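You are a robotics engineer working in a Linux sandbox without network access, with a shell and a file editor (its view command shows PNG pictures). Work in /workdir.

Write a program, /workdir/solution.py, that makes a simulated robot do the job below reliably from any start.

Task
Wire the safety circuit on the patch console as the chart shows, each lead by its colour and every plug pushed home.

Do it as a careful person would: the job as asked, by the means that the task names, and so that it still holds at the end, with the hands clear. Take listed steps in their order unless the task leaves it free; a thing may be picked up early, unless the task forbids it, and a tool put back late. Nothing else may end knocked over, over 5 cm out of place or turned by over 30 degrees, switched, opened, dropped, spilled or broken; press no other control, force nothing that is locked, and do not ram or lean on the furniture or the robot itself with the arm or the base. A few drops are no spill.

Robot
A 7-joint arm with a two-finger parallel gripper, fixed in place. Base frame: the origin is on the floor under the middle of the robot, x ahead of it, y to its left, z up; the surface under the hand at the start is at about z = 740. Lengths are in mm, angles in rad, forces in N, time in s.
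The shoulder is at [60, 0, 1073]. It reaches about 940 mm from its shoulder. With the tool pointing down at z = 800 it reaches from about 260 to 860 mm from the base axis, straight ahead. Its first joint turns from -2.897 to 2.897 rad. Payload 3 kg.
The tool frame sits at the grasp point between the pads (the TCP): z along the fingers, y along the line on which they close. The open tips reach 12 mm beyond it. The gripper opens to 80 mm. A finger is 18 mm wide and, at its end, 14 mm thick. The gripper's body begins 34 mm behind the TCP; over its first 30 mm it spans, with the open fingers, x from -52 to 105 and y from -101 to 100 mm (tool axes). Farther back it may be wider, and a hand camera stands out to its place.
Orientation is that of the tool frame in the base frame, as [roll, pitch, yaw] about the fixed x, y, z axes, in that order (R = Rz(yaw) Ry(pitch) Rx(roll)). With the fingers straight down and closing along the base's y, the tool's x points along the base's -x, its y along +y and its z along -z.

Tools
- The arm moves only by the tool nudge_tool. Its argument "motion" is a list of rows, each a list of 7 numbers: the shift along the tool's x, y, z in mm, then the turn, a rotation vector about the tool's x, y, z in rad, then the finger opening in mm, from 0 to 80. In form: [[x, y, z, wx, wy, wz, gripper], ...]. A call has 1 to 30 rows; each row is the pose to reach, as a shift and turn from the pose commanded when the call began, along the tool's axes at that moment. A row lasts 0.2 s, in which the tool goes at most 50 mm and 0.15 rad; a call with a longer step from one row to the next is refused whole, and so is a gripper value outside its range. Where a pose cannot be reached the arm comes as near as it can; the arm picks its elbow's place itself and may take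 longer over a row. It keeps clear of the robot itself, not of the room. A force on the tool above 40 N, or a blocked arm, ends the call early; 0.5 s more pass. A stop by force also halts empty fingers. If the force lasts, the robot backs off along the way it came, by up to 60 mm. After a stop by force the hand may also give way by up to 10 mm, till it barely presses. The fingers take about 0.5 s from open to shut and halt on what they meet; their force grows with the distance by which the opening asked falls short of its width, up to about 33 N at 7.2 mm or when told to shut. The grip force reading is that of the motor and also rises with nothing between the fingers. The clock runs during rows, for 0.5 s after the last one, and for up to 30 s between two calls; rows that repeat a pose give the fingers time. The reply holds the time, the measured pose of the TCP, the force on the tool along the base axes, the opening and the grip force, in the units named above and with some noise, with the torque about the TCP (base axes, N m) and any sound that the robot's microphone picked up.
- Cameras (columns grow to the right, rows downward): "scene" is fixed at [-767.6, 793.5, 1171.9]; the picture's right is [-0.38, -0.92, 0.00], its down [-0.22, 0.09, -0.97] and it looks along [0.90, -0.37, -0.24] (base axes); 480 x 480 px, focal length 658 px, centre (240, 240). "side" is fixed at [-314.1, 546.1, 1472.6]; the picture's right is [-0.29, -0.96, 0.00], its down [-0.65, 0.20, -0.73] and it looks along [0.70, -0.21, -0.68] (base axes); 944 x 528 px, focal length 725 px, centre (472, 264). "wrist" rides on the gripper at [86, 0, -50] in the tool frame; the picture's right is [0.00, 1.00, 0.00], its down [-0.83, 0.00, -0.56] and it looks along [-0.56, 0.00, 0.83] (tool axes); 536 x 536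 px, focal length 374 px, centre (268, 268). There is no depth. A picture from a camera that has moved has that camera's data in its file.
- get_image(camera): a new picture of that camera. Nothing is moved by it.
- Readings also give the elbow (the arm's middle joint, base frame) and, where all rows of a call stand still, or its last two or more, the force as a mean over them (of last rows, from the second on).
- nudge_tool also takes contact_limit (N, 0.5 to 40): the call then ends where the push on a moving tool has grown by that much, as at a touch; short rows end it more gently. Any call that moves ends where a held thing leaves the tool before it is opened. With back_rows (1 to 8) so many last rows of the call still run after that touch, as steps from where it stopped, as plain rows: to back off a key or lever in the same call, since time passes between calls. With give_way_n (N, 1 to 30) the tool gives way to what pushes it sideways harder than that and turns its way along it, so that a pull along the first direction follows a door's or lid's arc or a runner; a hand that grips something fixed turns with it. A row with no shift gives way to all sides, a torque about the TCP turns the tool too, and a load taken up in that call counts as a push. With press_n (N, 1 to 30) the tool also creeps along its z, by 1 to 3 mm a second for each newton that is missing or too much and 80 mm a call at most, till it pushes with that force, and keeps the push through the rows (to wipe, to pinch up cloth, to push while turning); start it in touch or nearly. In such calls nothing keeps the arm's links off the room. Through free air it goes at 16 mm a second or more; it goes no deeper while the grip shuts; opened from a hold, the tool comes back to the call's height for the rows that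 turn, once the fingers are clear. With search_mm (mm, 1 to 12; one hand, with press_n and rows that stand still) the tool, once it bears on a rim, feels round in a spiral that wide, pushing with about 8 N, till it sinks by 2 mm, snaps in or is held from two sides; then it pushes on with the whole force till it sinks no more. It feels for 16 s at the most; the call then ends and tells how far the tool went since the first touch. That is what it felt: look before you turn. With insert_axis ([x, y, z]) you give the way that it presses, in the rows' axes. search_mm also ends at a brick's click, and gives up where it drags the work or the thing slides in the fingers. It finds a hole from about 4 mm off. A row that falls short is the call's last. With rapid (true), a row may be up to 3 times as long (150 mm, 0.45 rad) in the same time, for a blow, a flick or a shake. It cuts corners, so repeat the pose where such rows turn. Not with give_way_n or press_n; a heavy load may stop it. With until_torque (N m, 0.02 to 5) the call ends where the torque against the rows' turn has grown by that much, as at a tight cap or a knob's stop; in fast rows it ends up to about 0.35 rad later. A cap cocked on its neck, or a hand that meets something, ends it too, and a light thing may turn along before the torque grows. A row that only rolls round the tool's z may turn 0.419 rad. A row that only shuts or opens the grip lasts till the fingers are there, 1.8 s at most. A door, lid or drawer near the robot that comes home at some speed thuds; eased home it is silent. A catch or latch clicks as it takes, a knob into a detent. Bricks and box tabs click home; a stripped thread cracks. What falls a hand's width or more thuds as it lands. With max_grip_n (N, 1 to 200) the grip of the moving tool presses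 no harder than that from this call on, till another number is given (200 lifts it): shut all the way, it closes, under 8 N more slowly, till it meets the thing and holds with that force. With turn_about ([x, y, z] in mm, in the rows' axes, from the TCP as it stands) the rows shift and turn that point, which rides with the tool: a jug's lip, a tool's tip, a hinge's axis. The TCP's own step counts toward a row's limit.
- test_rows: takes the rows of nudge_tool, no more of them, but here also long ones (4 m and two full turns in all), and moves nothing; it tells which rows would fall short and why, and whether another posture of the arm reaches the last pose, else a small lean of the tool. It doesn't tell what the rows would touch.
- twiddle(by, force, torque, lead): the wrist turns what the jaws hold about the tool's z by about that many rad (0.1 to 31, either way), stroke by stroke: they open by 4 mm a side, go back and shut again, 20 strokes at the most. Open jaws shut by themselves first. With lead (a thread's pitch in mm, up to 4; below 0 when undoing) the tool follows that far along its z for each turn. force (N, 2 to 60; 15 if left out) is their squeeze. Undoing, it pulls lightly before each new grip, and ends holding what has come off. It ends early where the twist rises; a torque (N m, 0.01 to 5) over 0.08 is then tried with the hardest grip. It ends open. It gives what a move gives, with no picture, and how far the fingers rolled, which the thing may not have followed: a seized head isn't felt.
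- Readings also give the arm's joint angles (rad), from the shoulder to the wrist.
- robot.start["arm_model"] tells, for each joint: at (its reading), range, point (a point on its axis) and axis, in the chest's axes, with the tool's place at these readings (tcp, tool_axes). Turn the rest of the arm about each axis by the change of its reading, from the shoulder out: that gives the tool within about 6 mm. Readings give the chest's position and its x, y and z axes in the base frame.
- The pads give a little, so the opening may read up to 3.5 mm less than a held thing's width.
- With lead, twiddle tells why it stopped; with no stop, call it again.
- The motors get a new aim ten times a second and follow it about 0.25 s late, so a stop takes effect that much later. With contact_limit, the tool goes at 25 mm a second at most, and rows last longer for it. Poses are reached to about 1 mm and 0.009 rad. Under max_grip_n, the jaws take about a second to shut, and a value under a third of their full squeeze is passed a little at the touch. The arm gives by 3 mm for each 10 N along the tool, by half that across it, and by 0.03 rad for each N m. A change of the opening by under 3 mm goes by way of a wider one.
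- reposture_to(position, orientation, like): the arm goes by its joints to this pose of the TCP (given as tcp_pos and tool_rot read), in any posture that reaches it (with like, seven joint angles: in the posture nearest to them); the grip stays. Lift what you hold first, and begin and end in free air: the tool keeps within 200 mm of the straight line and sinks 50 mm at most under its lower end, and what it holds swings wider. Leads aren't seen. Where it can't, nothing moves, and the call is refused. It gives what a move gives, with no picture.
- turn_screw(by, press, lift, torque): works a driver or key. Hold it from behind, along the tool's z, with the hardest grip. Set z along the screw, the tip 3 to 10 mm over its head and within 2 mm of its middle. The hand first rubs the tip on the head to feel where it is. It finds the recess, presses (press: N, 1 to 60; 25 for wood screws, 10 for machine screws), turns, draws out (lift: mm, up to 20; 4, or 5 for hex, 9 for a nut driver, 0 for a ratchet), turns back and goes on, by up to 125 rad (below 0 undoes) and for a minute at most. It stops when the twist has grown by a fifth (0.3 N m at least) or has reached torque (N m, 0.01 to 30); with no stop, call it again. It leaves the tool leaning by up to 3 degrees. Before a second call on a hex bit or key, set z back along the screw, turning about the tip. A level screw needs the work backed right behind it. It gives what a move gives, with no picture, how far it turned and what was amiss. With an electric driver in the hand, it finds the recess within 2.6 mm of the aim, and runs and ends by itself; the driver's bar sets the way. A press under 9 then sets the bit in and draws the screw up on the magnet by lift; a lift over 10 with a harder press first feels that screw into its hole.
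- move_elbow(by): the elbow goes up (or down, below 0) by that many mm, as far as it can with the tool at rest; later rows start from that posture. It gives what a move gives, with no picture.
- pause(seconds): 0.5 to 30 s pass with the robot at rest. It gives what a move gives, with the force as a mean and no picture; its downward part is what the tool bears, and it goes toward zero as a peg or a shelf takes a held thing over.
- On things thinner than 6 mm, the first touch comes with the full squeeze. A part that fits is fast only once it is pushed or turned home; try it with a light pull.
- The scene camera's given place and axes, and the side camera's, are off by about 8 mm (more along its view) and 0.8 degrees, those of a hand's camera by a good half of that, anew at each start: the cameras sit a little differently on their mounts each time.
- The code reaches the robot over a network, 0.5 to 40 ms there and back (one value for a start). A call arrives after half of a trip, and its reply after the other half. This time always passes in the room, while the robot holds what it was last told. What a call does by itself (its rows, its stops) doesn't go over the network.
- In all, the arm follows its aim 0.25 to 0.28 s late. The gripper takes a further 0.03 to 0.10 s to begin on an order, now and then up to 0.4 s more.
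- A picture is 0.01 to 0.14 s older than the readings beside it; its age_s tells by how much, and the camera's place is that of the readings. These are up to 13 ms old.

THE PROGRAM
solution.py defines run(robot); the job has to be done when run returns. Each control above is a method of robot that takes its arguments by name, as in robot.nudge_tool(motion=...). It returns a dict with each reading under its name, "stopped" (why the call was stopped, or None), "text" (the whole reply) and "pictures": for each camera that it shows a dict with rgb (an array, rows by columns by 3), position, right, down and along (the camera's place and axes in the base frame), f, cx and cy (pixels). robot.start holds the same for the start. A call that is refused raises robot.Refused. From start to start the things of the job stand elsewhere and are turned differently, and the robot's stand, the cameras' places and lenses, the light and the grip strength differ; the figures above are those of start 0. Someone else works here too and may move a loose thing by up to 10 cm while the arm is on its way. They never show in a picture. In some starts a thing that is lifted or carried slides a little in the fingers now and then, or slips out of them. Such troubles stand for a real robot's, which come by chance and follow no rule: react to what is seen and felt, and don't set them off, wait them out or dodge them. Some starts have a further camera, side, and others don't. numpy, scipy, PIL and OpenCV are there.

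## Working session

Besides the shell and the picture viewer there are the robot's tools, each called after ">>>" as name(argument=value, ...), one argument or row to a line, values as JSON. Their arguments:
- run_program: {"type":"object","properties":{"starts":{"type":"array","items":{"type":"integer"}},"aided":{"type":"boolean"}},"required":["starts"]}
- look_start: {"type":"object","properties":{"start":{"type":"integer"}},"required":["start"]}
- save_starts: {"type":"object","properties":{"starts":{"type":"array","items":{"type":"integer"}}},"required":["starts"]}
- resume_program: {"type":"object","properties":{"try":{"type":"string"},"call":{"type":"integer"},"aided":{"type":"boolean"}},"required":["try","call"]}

Start 0 reads:
clock: 0.0
tcp_pos: [284.9, 456.5, 1041.2]
tool_rot: [-3.141, 0.0, -3.141]
wrist_force: [-0.1, 0.5, 0.1]
ft_torque: [0.05, 0.0, 0.0]
gripper_width: 79.9
grip_force: 0.1
joint angles: [1.082, -0.082, 0.031, 2.246, 0.003, 0.977, 1.11]
elbow: [84.1, 47.5, 1396.8]
chest position: [-0.1, 0.1, 1073.0]
chest axes: [[1.0, 0.0002, 0.0], [-0.0002, 1.0, 0.0], [0.0, 0.0, 1.0]]
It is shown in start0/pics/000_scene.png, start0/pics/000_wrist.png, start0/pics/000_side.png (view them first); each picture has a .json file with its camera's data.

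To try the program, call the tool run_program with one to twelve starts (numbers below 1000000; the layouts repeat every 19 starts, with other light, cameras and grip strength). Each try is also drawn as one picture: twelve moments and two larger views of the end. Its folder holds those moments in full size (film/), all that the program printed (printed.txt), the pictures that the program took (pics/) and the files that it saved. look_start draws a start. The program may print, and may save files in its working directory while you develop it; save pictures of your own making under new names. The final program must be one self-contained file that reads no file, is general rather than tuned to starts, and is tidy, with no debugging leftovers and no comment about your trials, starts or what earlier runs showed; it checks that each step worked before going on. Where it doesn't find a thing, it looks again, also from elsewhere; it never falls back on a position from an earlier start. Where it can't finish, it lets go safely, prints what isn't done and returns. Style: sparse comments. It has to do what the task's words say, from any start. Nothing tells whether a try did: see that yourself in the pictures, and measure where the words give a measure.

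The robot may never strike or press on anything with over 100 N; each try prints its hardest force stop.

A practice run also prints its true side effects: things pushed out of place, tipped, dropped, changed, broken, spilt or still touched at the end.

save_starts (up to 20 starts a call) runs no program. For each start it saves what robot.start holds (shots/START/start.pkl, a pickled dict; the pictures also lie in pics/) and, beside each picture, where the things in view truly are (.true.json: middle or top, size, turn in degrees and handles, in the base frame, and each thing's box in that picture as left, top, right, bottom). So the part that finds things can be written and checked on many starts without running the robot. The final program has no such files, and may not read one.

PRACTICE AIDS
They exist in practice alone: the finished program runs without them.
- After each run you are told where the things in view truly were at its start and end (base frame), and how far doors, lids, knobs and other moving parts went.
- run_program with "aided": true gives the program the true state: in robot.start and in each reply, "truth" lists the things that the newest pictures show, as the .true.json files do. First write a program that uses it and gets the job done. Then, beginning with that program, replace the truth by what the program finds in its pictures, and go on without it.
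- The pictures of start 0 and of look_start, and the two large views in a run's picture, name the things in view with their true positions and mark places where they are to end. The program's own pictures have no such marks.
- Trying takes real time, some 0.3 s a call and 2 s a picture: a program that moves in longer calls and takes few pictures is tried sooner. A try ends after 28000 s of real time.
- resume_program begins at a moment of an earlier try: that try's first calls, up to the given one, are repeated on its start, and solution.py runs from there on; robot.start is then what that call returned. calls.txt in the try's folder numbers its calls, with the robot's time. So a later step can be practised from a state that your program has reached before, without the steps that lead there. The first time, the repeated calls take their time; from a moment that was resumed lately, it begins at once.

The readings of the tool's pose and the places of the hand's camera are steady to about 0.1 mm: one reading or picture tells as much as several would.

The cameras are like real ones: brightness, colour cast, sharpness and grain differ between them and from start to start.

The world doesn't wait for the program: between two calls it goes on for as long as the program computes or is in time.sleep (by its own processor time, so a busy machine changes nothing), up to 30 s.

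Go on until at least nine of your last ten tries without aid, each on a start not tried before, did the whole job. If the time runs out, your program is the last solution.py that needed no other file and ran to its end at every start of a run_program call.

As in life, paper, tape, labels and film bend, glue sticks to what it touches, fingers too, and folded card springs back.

```bash
cd /workdir; ls -laR . | head -50; cat start0/pics/*.json
```

```text
.:
total 16
drwxr-xr-x  4 agent agent 4096 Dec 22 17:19 .
drwxr-xr-x 22 root  root  4096 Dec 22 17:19 ..
drwxr-xr-x  2 agent agent 4096 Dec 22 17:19 pics
drwxr-xr-x  3 agent agent 4096 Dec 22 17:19 start0

./pics:
total 8
drwxr-xr-x 2 agent agent 4096 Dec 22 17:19 .
drwxr-xr-x 4 agent agent 4096 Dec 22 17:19 ..

./start0:
total 12
drwxr-xr-x 3 agent agent 4096 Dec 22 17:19 .
drwxr-xr-x 4 agent agent 4096 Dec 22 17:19 ..
drwxr-xr-x 2 agent agent 4096 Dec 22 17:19 pics

./start0/pics:
total 1352
drwxr-xr-x 2 agent agent   4096 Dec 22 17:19 .
drwxr-xr-x 3 agent agent   4096 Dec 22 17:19 ..
-rw-r--r-- 1 agent agent    198 Jan  1  1970 000_scene.json
-rw-r--r-- 1 agent agent 311686 Jan  1  1970 000_scene.png
-rw-r--r-- 1 agent agent    198 Jan  1  1970 000_side.json
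-rw-r--r-- 1 agent agent 647952 Jan  1  1970 000_side.png
-rw-r--r-- 1 agent agent    192 Jan  1  1970 000_wrist.json
-rw-r--r-- 1 agent agent 394929 Jan  1  1970 000_wrist.png
{"position": [-767.6, 793.5, 1171.9], "right": [-0.3842, -0.9232, 0.0], "down": [-0.2247, 0.0935, -0.9699], "along": [0.8955, -0.3727, -0.2434], "f": 658.5, "cx": 240.0, "cy": 240.0, "age_s": 0.015}{"position": [-314.1, 546.1, 1472.6], "right": [-0.2915, -0.9566, 0.0], "down": [-0.6508, 0.1983, -0.7329], "along": [0.7011, -0.2136, -0.6803], "f": 725.3, "cx": 472.0, "cy": 264.0, "age_s": 0.041}{"position": [199.2, 457.6, 1090.9], "right": [-0.0002, 1.0, -0.002], "down": [0.8265, 0.0012, 0.563], "along": [0.563, -0.0015, -0.8265], "f": 373.5, "cx": 268.0, "cy": 268.0, "age_s": 0.026}
```

View /workdir/start0/pics/000_scene.png

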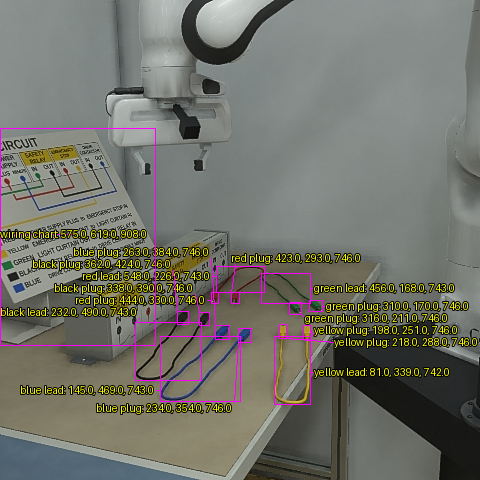

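View /workdir/start0/pics/000_wrist.png

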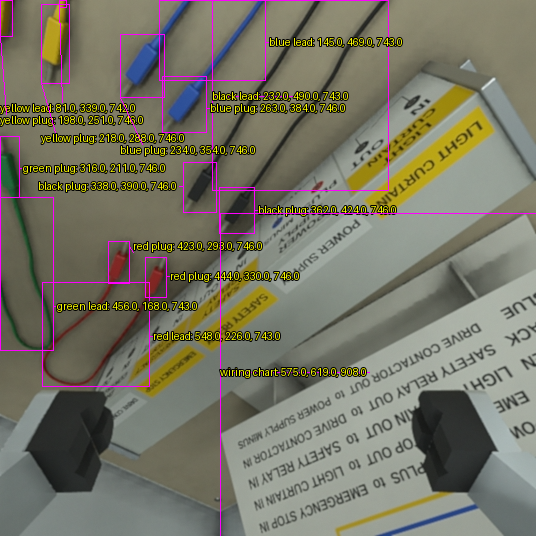

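View /workdir/start0/pics/000_side.png

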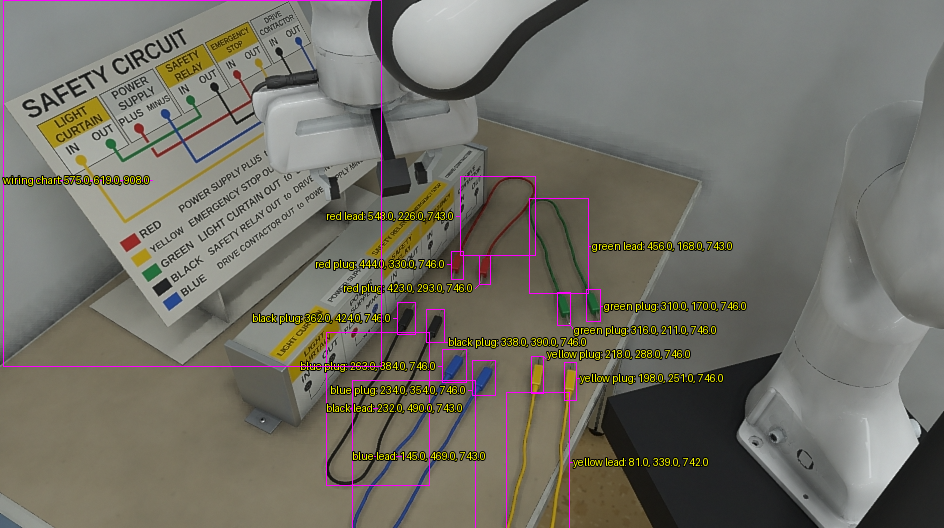

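>>> save_starts(
  starts=[0,1,2,3,4,5,6,7,8,9,10,11,12,13,14,15,16,17,18],
)

```text
shots/0: start.pkl, pics/000_scene.true.json, pics/000_wrist.true.json, pics/000_side.true.json
shots/1: start.pkl, pics/000_scene.true.json, pics/000_wrist.true.json, pics/000_side.true.json
shots/2: start.pkl, pics/000_scene.true.json, pics/000_wrist.true.json, pics/000_side.true.json
shots/3: start.pkl, pics/000_scene.true.json, pics/000_wrist.true.json, pics/000_side.true.json
shots/4: start.pkl, pics/000_scene.true.json, pics/000_wrist.true.json, pics/000_side.true.json
shots/5: start.pkl, pics/000_scene.true.json, pics/000_wrist.true.json, pics/000_side.true.json
shots/6: start.pkl, pics/000_scene.true.json, pics/000_wrist.true.json, pics/000_side.true.json
shots/7: start.pkl, pics/000_scene.true.json, pics/000_wrist.true.json, pics/000_side.true.json
shots/8: start.pkl, pics/000_scene.true.json, pics/000_wrist.true.json, pics/000_side.true.json
shots/9: start.pkl, pics/000_scene.true.json, pics/000_wrist.true.json, pics/000_side.true.json
shots/10: start.pkl, pics/000_scene.true.json, pics/000_wrist.true.json, pics/000_side.true.json
shots/11: start.pkl, pics/000_scene.true.json, pics/000_wrist.true.json, pics/000_side.true.json
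shots/12: start.pkl, pics/000_scene.true.json, pics/000_wrist.true.json, pics/000_side.true.json
shots/13: start.pkl, pics/000_scene.true.json, pics/000_wrist.true.json, pics/000_side.true.json
shots/14: start.pkl, pics/000_scene.true.json, pics/000_wrist.true.json, pics/000_side.true.json
shots/15: start.pkl, pics/000_scene.true.json, pics/000_wrist.true.json, pics/000_side.true.json
shots/16: start.pkl, pics/000_scene.true.json, pics/000_wrist.true.json, pics/000_side.true.json
shots/17: start.pkl, pics/000_scene.true.json, pics/000_wrist.true.json, pics/000_side.true.json
shots/18: start.pkl, pics/000_scene.true.json, pics/000_wrist.true.json, pics/000_side.true.json
```

```bash
cd /workdir; ls -R shots | head -40; nproc; free -g; python3 -c "import cv2, scipy, numpy, PIL; print(cv2.__version__, scipy.__version__, numpy.__version__, PIL.__version__)"; python3 --version; pip list 2>/dev/null; fc-list | head -30
```

```text
shots:
0
1
10
11
12
13
14
15
16
17
18
2
3
4
5
6
7
8
9

shots/0:
pics
start.pkl

shots/0/pics:
000_scene.json
000_scene.png
000_scene.true.json
000_side.json
000_side.png
000_side.true.json
000_wrist.json
000_wrist.png
000_wrist.true.json

shots/1:
pics
start.pkl

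2
               total        used        free      shared  buff/cache   available
Mem:               3           0           3           0           0           3
Swap:              0           0           0
4.12.0 1.16.1 2.3.5 12.3.0
Python 3.13.15bash: fc-list: command not found
```

```bash
cd /workdir; mkdir -p view; python3 -c "
from PIL import Image, ImageDraw
for nm,rng in (('a',range(0,6)),('b',range(6,12)),('c',range(12,19))):
    rng=list(rng)
    W=Image.new('RGB',(944*2,528*((len(rng)+1)//2)))
    for i,s in enumerate(rng):
        im=Image.open(f'shots/{s}/pics/000_side.png').convert('RGB')
        ImageDraw.Draw(im).text((5,5),str(s)+str(im.size),fill=(255,0,0))
        W.paste(im,((i%2)*944,(i//2)*528))
    W.save(f'view/side_{nm}.png')
"
```

```text
(no output)
```

View /workdir/view/side_a.png

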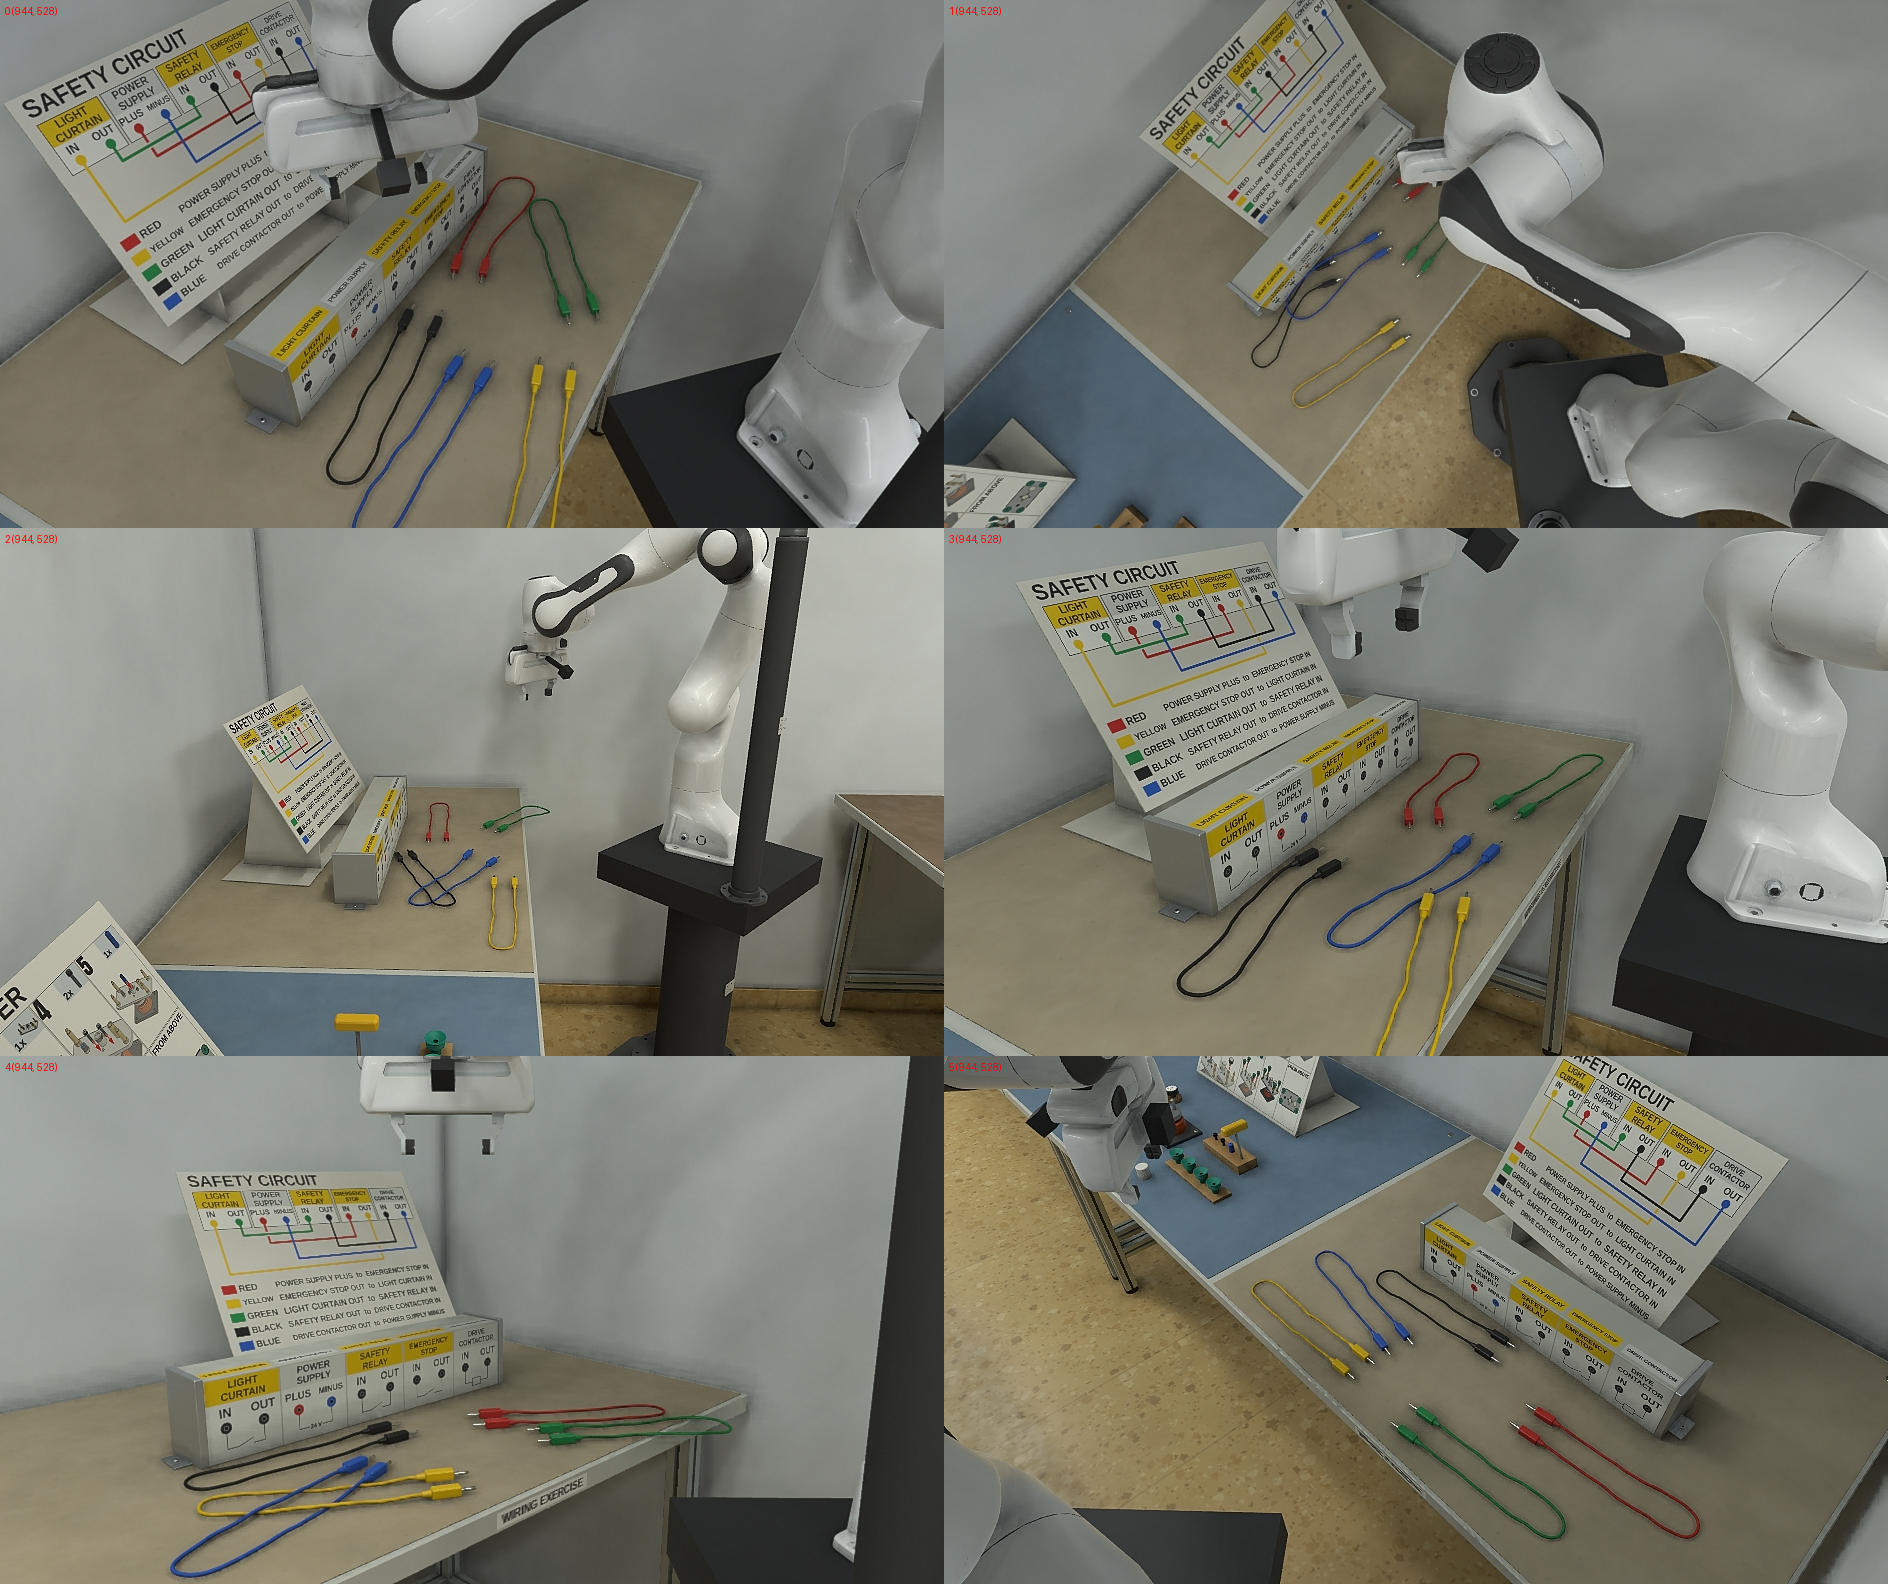

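View /workdir/view/side_b.png

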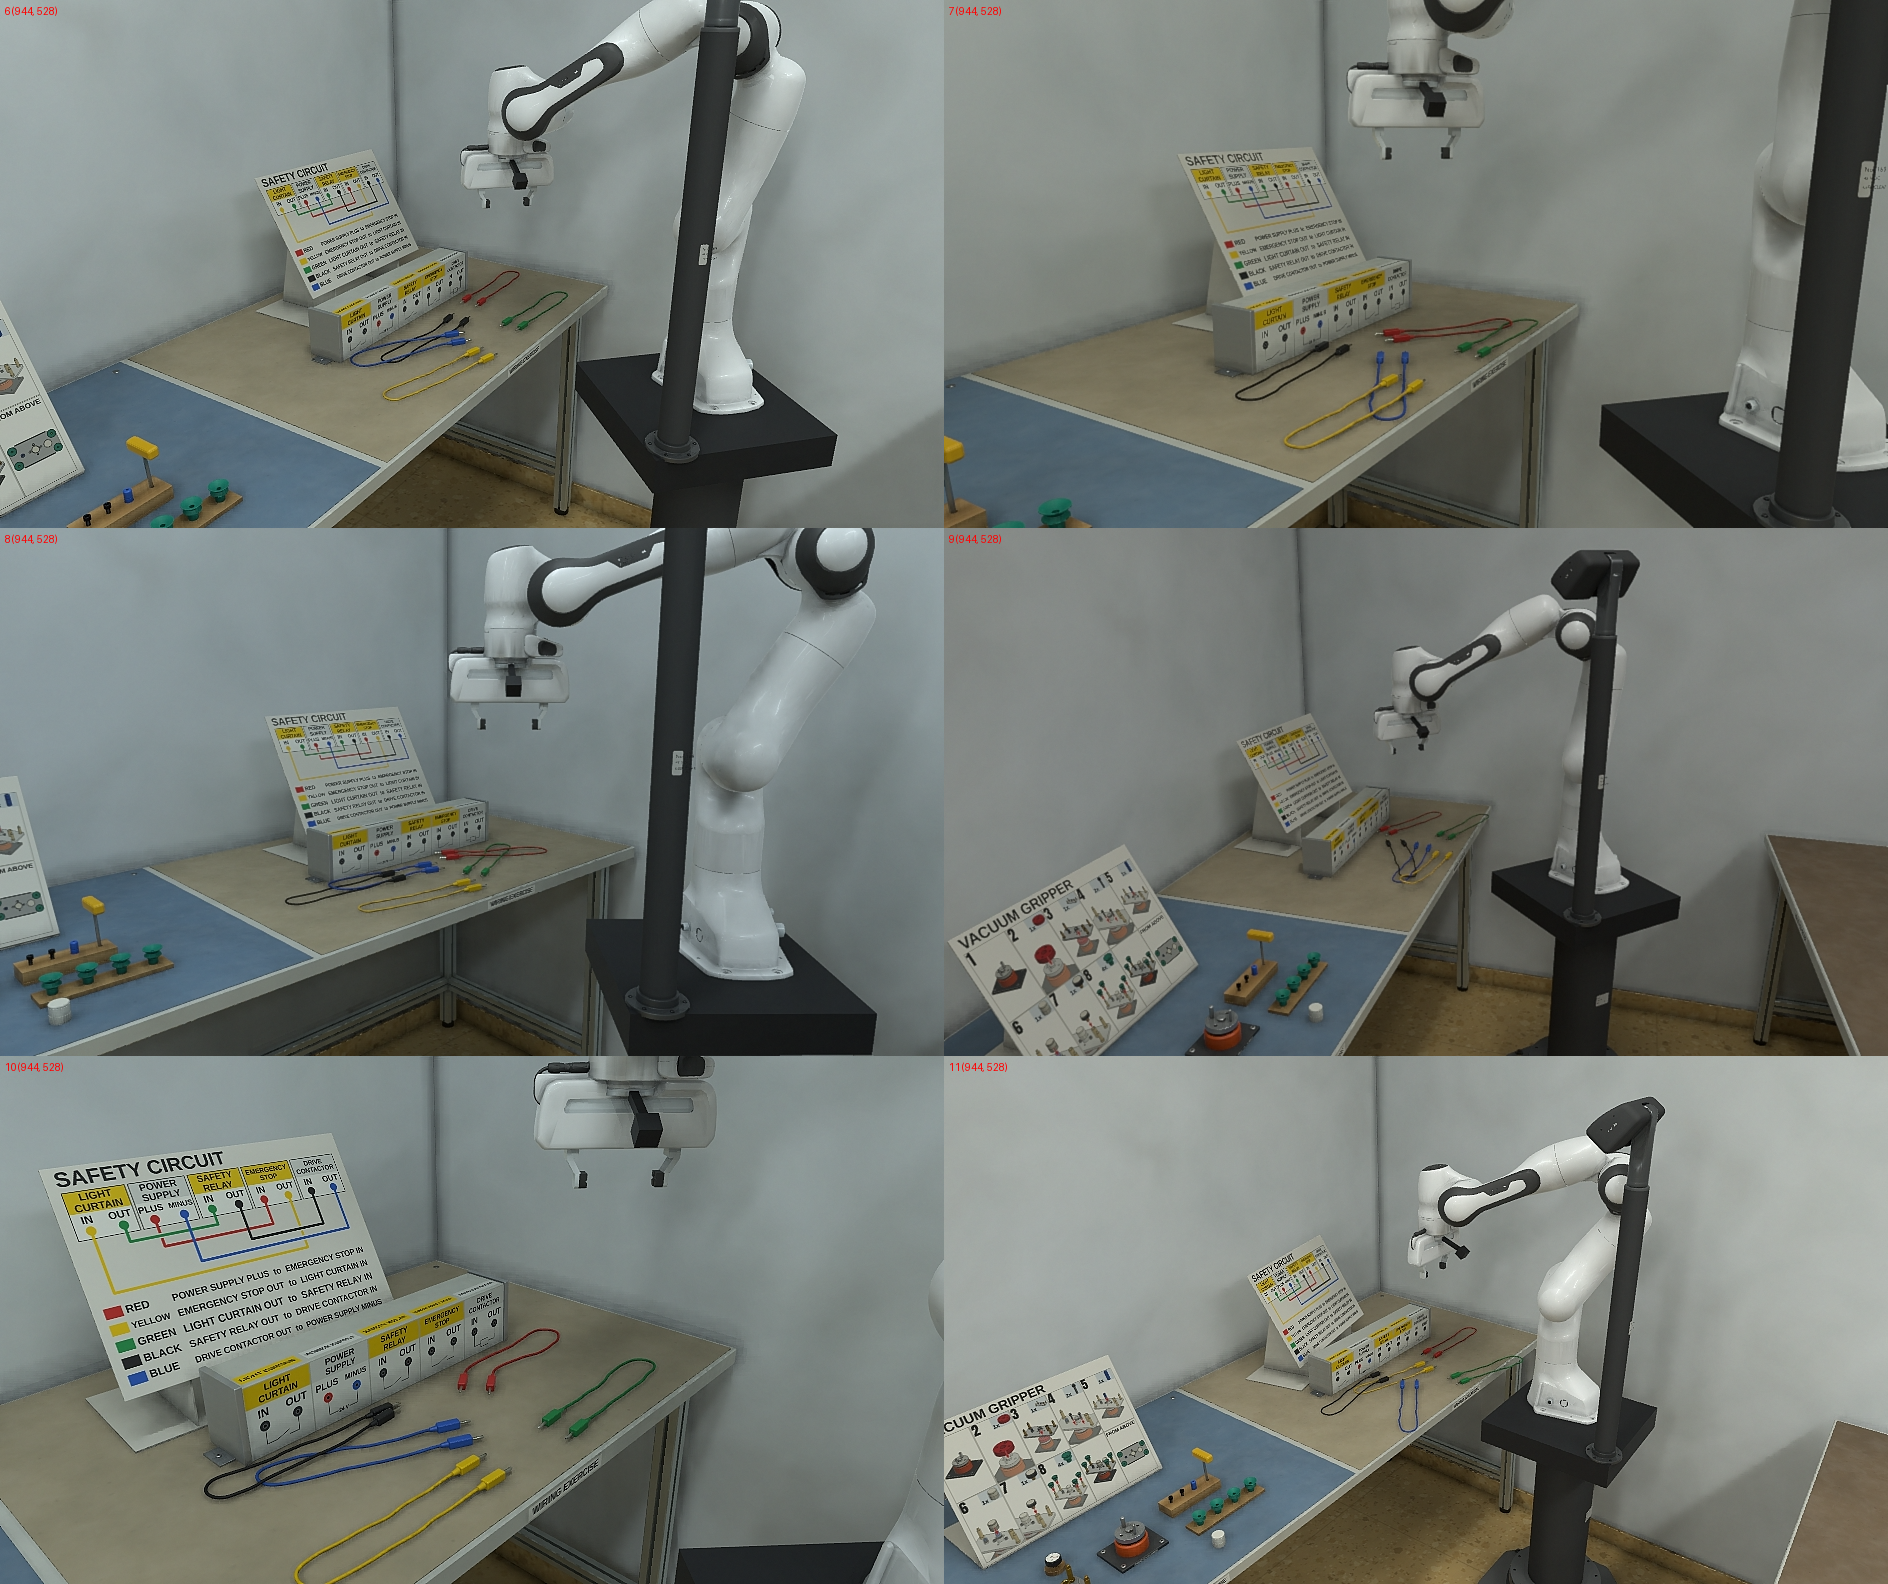

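View /workdir/view/side_c.png

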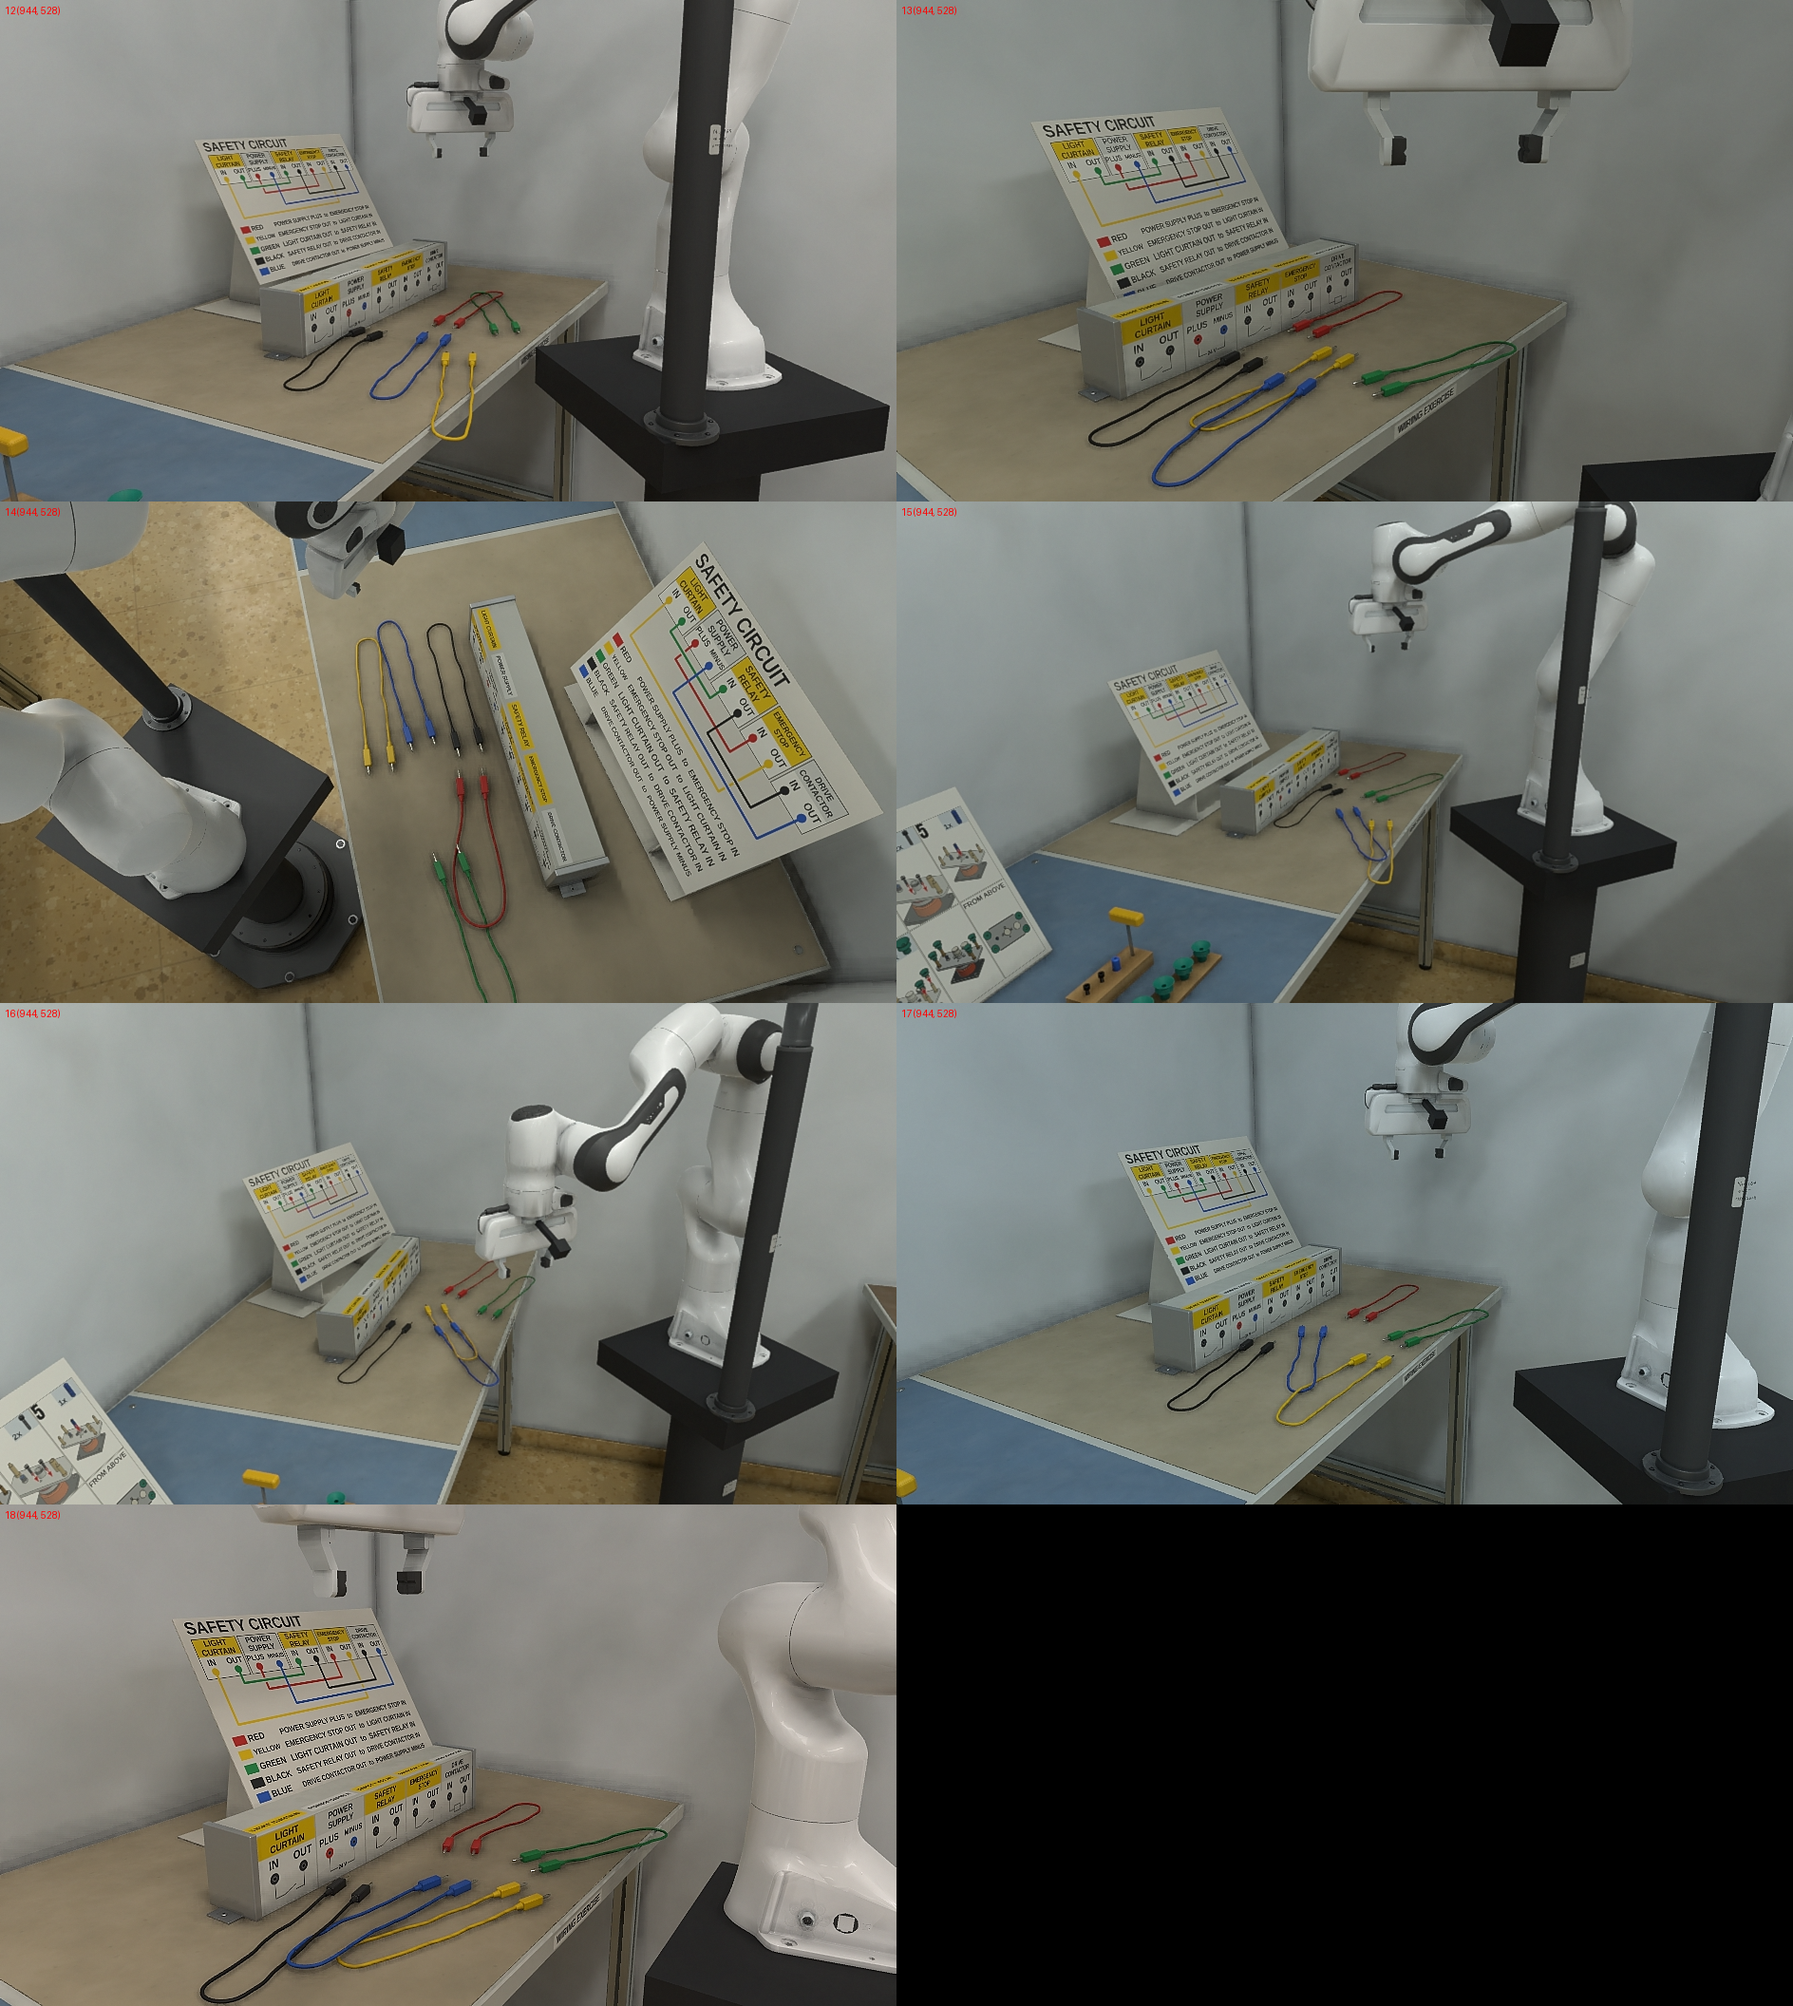

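```bash
cd /workdir; python3 -c "
import pickle,json,glob
import numpy as np
for s in range(19):
    d=pickle.load(open(f'shots/{s}/start.pkl','rb'))
    T={}
    for f in glob.glob(f'shots/{s}/pics/*.true.json'):
        for t in json.load(open(f))['things']:
            T[(t['name'],tuple(t['centre']))]=t
    print(s,d['tcp_pos'],d['tool_rot'],d['joint angles'],d['chest position'],list(d['pictures']), d['pictures']['wrist']['f'],d['pictures']['wrist']['rgb'].shape)
    print('   ',[(k[0],k[1],t.get('yaw')) for k,t in T.items() if 'lead' not in k[0] and 'plug' not in k[0]])
    print('   ',[(k[0][:3],tuple(int(x) for x in k[1]),int(t.get('yaw')),t['tilt']) for k,t in sorted(T.items()) if 'plug' in k[0]])
"
```

```text
0 [284.9, 456.5, 1041.2] [-3.141, 0.0, -3.141] [1.082, -0.082, 0.031, 2.246, 0.003, 0.977, 1.11] [-0.1, 0.1, 1073.0] ['scene', 'wrist', 'side'] 373.5 (536, 536, 3)
    [('wiring chart', (575.0, 619.0, 908.0), -50.0)]
    [('bla', (338, 390, 746), 139, 90), ('bla', (362, 424, 746), 132, 90), ('blu', (234, 354, 746), 123, 90), ('blu', (263, 384, 746), 125, 90), ('gre', (310, 170, 746), 166, 90), ('gre', (316, 211, 746), 160, 90), ('red', (423, 293, 746), 150, 90), ('red', (444, 330, 746), 150, 90), ('yel', (198, 251, 746), -134, 90), ('yel', (218, 288, 746), -145, 90)]
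1 [471.3, 287.7, 1104.4] [-3.141, 0.0, -3.142] [0.579, -0.161, 0.03, 2.166, 0.005, 1.136, 0.607] [0.1, -0.1, 1073.0] ['scene', 'wrist', 'side'] 373.5 (536, 536, 3)
    []
    [('bla', (393, 565, 746), 102, 90), ('bla', (433, 575, 746), 16, 90), ('blu', (447, 446, 746), 89, 90), ('blu', (485, 462, 746), 52, 90), ('gre', (405, 354, 746), 130, 90), ('gre', (434, 383, 746), 123, 90), ('red', (576, 361, 746), 122, 90), ('red', (612, 382, 746), 123, 90), ('yel', (247, 427, 746), 127, 90), ('yel', (284, 447, 746), 129, 90)]
2 [476.4, 92.9, 1044.5] [-3.141, 0.0, 3.141] [0.216, -0.335, 0.003, 2.501, 0.002, 0.976, 0.218] [-0.1, 0.1, 1073.1] ['scene', 'wrist', 'side'] 373.5 (536, 536, 3)
    []
    [('bla', (433, 541, 746), -122, 90), ('bla', (446, 570, 746), -112, 90), ('blu', (285, 433, 746), -135, 90), ('blu', (351, 445, 746), -164, 90), ('gre', (407, 282, 746), -11, 90), ('gre', (448, 290, 746), 8, 90), ('red', (456, 418, 746), 140, 90), ('red', (484, 449, 746), 141, 90), ('yel', (180, 474, 746), 143, 90), ('yel', (210, 503, 746), 145, 90)]
3 [362.7, 334.2, 1083.2] [-3.141, 0.0, -3.142] [0.834, -0.3, 0.002, 2.363, 0.0, 1.077, 0.836] [-0.0, -0.1, 1072.9] ['scene', 'wrist', 'side'] 373.5 (536, 536, 3)
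    []
    [('bla', (517, 214, 746), 67, 90), ('bla', (558, 204, 746), 78, 90), ('blu', (355, 90, 746), 75, 90), ('blu', (397, 86, 746), 86, 90), ('gre', (356, -34, 746), 73, 90), ('gre', (397, -43, 746), 66, 90), ('red', (458, 37, 746), 130, 90), ('red', (494, 59, 746), 117, 90), ('yel', (337, 214, 746), 121, 90), ('yel', (377, 227, 746), 129, 90)]
4 [331.4, 451.3, 1106.0] [-3.142, 0.0, -3.142] [1.028, -0.087, 0.002, 2.08, 0.0, 1.148, 1.03] [-0.0, 0.0, 1072.8] ['scene', 'wrist', 'side'] 373.5 (536, 536, 3)
    [('wiring chart', (637.0, 671.0, 908.0), -45.0)]
    [('bla', (326, 517, 746), 122, 90), ('bla', (359, 543, 746), 115, 90), ('blu', (219, 528, 746), 131, 90), ('blu', (238, 554, 746), -35, 89), ('gre', (318, 314, 746), 14, 90), ('gre', (359, 325, 746), 27, 90), ('red', (376, 395, 746), 104, 90), ('red', (417, 404, 746), 105, 90), ('yel', (166, 445, 746), -42, 90), ('yel', (208, 455, 746), 134, 90)]
5 [-7.3, 500.2, 1079.2] [-3.141, 0.0, 3.142] [0.991, -0.173, 0.684, 2.201, 0.124, 1.079, 1.611] [0.1, 0.1, 1073.1] ['scene', 'wrist', 'side'] 373.5 (536, 536, 3)
    []
    [('bla', (446, 494, 746), 133, 90), ('bla', (473, 526, 746), 126, 90), ('blu', (278, 509, 746), 111, 90), ('blu', (313, 533, 746), 113, 90), ('gre', (323, 341, 746), 136, 90), ('gre', (349, 374, 746), 129, 90), ('red', (498, 345, 746), 143, 90), ('red', (525, 378, 746), 144, 90), ('yel', (220, 456, 746), 146, 90), ('yel', (249, 486, 746), 148, 90)]
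6 [368.4, 315.7, 1041.4] [-3.141, 0.0, -3.141] [0.791, -0.283, 0.007, 2.461, 0.002, 0.963, 0.796] [-0.1, 0.2, 1073.2] ['scene', 'wrist', 'side'] 373.5 (536, 536, 3)
    []
    [('bla', (408, 399, 746), 125, 90), ('bla', (434, 432, 746), 138, 90), ('blu', (303, 435, 746), 103, 90), ('blu', (345, 441, 746), 88, 90), ('gre', (352, 277, 746), 128, 90), ('gre', (383, 305, 746), 121, 90), ('red', (513, 334, 746), 141, 90), ('red', (541, 366, 746), 142, 90), ('yel', (214, 393, 746), 130, 90), ('yel', (250, 415, 746), 132, 90)]
7 [335.1, 448.5, 1096.7] [-3.142, 0.0, 3.142] [1.018, -0.084, 0.003, 2.1, 0.0, 1.126, 1.021] [-0.1, -0.1, 1073.0] ['scene', 'wrist', 'side'] 373.5 (536, 536, 3)
    []
    [('bla', (490, 537, 746), 135, 90), ('bla', (517, 569, 746), 128, 90), ('blu', (424, 442, 746), 159, 90), ('blu', (435, 483, 746), -122, 90), ('gre', (416, 305, 746), 124, 90), ('gre', (449, 329, 746), -76, 90), ('red', (528, 427, 746), 19, 90), ('red', (569, 436, 746), 28, 90), ('yel', (289, 458, 746), -45, 90), ('yel', (322, 490, 746), -47, 89)]
8 [120.4, 370.1, 1113.7] [-3.142, 0.0, 3.142] [1.36, -0.569, 0.042, 2.512, 0.024, 1.199, 1.388] [0.1, -0.0, 1072.8] ['scene', 'wrist', 'side'] 373.5 (536, 536, 3)
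    []
    [('bla', (392, 583, 746), 123, 90), ('bla', (424, 610, 746), 117, 90), ('blu', (453, 514, 746), 115, 90), ('blu', (491, 532, 746), 108, 90), ('gre', (433, 398, 746), 49, 90), ('gre', (448, 438, 746), 79, 90), ('red', (551, 475, 747), -76, 88), ('red', (593, 487, 746), 85, 90), ('yel', (328, 420, 746), 132, 90), ('yel', (364, 443, 746), 134, 90)]
9 [410.2, 351.8, 1056.5] [-3.141, 0.0, 3.141] [0.787, -0.136, 0.0, 2.265, 0.0, 1.012, 0.787] [0.1, -0.1, 1073.0] ['scene', 'wrist', 'side'] 373.5 (536, 536, 3)
    [('wiring chart', (734.0, 586.0, 908.0), -50.0)]
    [('bla', (457, 342, 746), -105, 90), ('bla', (477, 384, 746), -166, 90), ('blu', (388, 291, 746), 56, 90), ('blu', (420, 316, 746), -36, 88), ('gre', (431, 188, 746), 96, 90), ('gre', (469, 207, 746), 94, 90), ('red', (552, 334, 746), 111, 90), ('red', (591, 347, 746), 112, 90), ('yel', (309, 267, 746), -158, 90), ('yel', (335, 297, 746), 8, 90)]
10 [412.7, 243.3, 1072.9] [3.142, 0.0, 3.141] [0.592, -0.36, 0.01, 2.447, 0.005, 1.054, 0.6] [0.1, 0.2, 1073.0] ['scene', 'wrist', 'side'] 373.5 (536, 536, 3)
    []
    [('bla', (438, 533, 746), -20, 90), ('bla', (456, 537, 746), 103, 90), ('blu', (371, 431, 746), 86, 90), ('blu', (410, 446, 746), 89, 90), ('gre', (392, 279, 746), 134, 90), ('gre', (420, 311, 746), 127, 90), ('red', (522, 384, 746), -176, 90), ('red', (529, 425, 746), 164, 90), ('yel', (289, 395, 746), 142, 90), ('yel', (320, 424, 746), 144, 90)]
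11 [394.3, 114.1, 1096.5] [-3.141, 0.0, 3.142] [0.325, -0.634, 0.005, 2.602, 0.003, 1.173, 0.326] [-0.2, 0.2, 1072.9] ['scene', 'wrist', 'side'] 373.5 (536, 536, 3)
    []
    [('bla', (513, 192, 746), 46, 90), ('bla', (554, 181, 746), 79, 90), ('blu', (420, 158, 746), 112, 90), ('blu', (454, 183, 746), 115, 90), ('gre', (317, 63, 746), -17, 90), ('gre', (357, 50, 746), 2, 90), ('red', (479, -33, 746), 92, 90), ('red', (521, -34, 746), 93, 90), ('yel', (444, 59, 746), 82, 90), ('yel', (484, 47, 746), 84, 90)]
12 [406.2, 265.3, 1053.0] [3.142, 0.0, 3.141] [0.621, -0.314, 0.031, 2.457, 0.012, 0.998, 0.644] [-0.0, -0.0, 1073.1] ['scene', 'wrist', 'side'] 373.5 (536, 536, 3)
    [('wiring chart', (651.0, 549.0, 908.0), -49.0)]
    [('bla', (291, 459, 746), 117, 90), ('bla', (325, 484, 746), 128, 90), ('blu', (234, 350, 746), 133, 90), ('blu', (258, 385, 746), 135, 90), ('gre', (257, 212, 746), -134, 90), ('gre', (259, 253, 746), -147, 90), ('red', (312, 301, 746), -81, 90), ('red', (341, 331, 746), -123, 90), ('yel', (131, 339, 746), -107, 90), ('yel', (145, 378, 746), -124, 90)]
13 [-12.0, 412.8, 1101.7] [3.141, 0.0, -3.142] [1.038, -0.52, 0.625, 2.41, 0.319, 1.185, 1.475] [-0.1, 0.1, 1073.1] ['scene', 'wrist', 'side'] 373.5 (536, 536, 3)
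    []
    [('bla', (453, 564, 746), 135, 90), ('bla', (479, 596, 746), 129, 90), ('blu', (376, 493, 746), 154, 90), ('blu', (397, 535, 746), -84, 90), ('gre', (353, 389, 746), 63, 90), ('gre', (390, 408, 746), 67, 90), ('red', (562, 463, 746), 138, 90), ('red', (592, 493, 746), 139, 90), ('yel', (451, 434, 746), 171, 90), ('yel', (481, 464, 746), 165, 90)]
14 [142.8, 445.8, 1049.3] [3.142, 0.0, -3.141] [1.386, -0.257, 0.002, 2.412, 0.0, 0.986, 1.388] [-0.0, 0.1, 1072.9] ['scene', 'wrist', 'side'] 373.5 (536, 536, 3)
    []
    [('bla', (326, 384, 746), 128, 90), ('bla', (356, 413, 746), 121, 90), ('blu', (246, 349, 746), 127, 90), ('blu', (275, 380, 746), 126, 90), ('gre', (417, 174, 746), 136, 90), ('gre', (443, 206, 746), 130, 90), ('red', (373, 318, 746), 121, 90), ('red', (407, 342, 746), 130, 90), ('yel', (208, 274, 746), 139, 90), ('yel', (241, 301, 746), 135, 90)]
15 [344.3, 300.8, 1109.4] [-3.141, 0.0, 3.142] [0.792, -0.436, 0.019, 2.417, 0.009, 1.161, 0.806] [0.1, -0.1, 1073.2] ['scene', 'wrist', 'side'] 373.5 (536, 536, 3)
    []
    [('bla', (355, 430, 746), 99, 90), ('bla', (394, 444, 746), 112, 90), ('blu', (222, 440, 746), -122, 90), ('blu', (228, 482, 746), -129, 90), ('gre', (266, 354, 746), 104, 90), ('gre', (305, 368, 746), 98, 90), ('red', (441, 349, 746), 118, 90), ('red', (479, 367, 746), 119, 90), ('yel', (120, 402, 746), -108, 90), ('yel', (137, 440, 746), -26, 89)]
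16 [63.2, 506.4, 1031.9] [3.141, 0.0, 3.141] [1.244, -0.082, 0.316, 2.267, 0.031, 0.953, 1.541] [-0.1, 0.2, 1073.0] ['scene', 'wrist', 'side'] 373.5 (536, 536, 3)
    []
    [('bla', (435, 570, 746), 121, 90), ('bla', (469, 595, 746), 114, 90), ('blu', (382, 471, 746), 171, 90), ('blu', (388, 513, 746), 170, 90), ('gre', (383, 349, 746), 66, 90), ('gre', (419, 370, 746), 70, 90), ('red', (524, 366, 746), 120, 90), ('red', (561, 386, 746), 121, 90), ('yel', (478, 445, 746), 167, 90), ('yel', (491, 485, 746), -166, 90)]
17 [439.9, 289.7, 1075.5] [-3.142, 0.0, -3.142] [0.639, -0.211, 0.012, 2.295, 0.003, 1.058, 0.649] [0.2, -0.1, 1073.0] ['scene', 'wrist', 'side'] 373.5 (536, 536, 3)
    []
    [('bla', (366, 594, 746), 137, 90), ('bla', (391, 628, 746), 131, 90), ('blu', (416, 480, 746), 96, 90), ('blu', (429, 520, 746), 100, 90), ('gre', (318, 341, 746), 27, 90), ('gre', (355, 360, 746), 47, 90), ('red', (467, 370, 746), 137, 90), ('red', (497, 400, 746), 137, 90), ('yel', (248, 414, 746), 166, 90), ('yel', (271, 453, 746), 152, 90)]
18 [326.3, 434.3, 1132.1] [-3.142, 0.0, -3.141] [1.004, -0.154, 0.016, 2.087, 0.003, 1.21, 1.019] [0.1, 0.0, 1072.7] ['scene', 'wrist', 'side'] 373.5 (536, 536, 3)
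    []
    [('bla', (520, 234, 746), -76, 90), ('bla', (559, 236, 746), 91, 90), ('blu', (422, 152, 746), 74, 90), ('blu', (463, 162, 746), 52, 90), ('gre', (358, 32, 746), 29, 90), ('gre', (396, 15, 746), 30, 90), ('red', (477, 28, 746), 120, 90), ('red', (516, 43, 746), 108, 90), ('yel', (328, 138, 746), 77, 90), ('yel', (368, 123, 746), 81, 90)]
```

```bash
cd /workdir; cat > dv.py <<'E'
import numpy as np, pickle, json, cv2
def load(s): return pickle.load(open(f'shots/{s}/start.pkl','rb'))
def ray(p,u,v): 
    d=np.array(p['along'])+np.array(p['right'])*(u-p['cx'])/p['f']+np.array(p['down'])*(v-p['cy'])/p['f']; return d/np.linalg.norm(d)
def onz(p,u,v,z):
    d=ray(p,u,v); o=np.array(p['position']); return o+d*(z-o[2])/d[2]
def crop(src,box,k,out):
    im=cv2.imread(src) if isinstance(src,str) else src[:,:,::-1]
    x0,y0,x1,y1=box
    cv2.imwrite(out,cv2.resize(im[y0:y1,x0:x1],None,fx=k,fy=k,interpolation=cv2.INTER_CUBIC))
E
python3 -c "
from dv import *
p=load(0)['pictures']['side']
print(onz(p,298,427,740),onz(p,236,392,740),onz(p,478,205,740))
a=cv2.imread('shots/0/pics/000_wrist.png'); b=cv2.imread('shots/5/pics/000_side.png')[0:200,60:260]; c=cv2.imread('shots/14/pics/000_side.png')[0:150,290:440]
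W=np.zeros((800,1600,3),np.uint8)
W[:,:800]=cv2.resize(a,(800,800),interpolation=cv2.INTER_CUBIC); W[:400,800:1200]=cv2.resize(b,(400,400),interpolation=cv2.INTER_CUBIC); W[:400,1200:]=cv2.resize(c,(400,400),interpolation=cv2.INTER_CUBIC)
d=cv2.imread('shots/13/pics/000_side.png')[0:190,420:800]; W[400:,800:]=cv2.resize(d,(800,400),interpolation=cv2.INTER_CUBIC)
cv2.imwrite('view/a.png',W)
"
```

```text
[227.5626682  598.51197057 740.        ] [302.18708168 666.13379953 740.        ] [573.05818755 265.60492082 740.        ]
```

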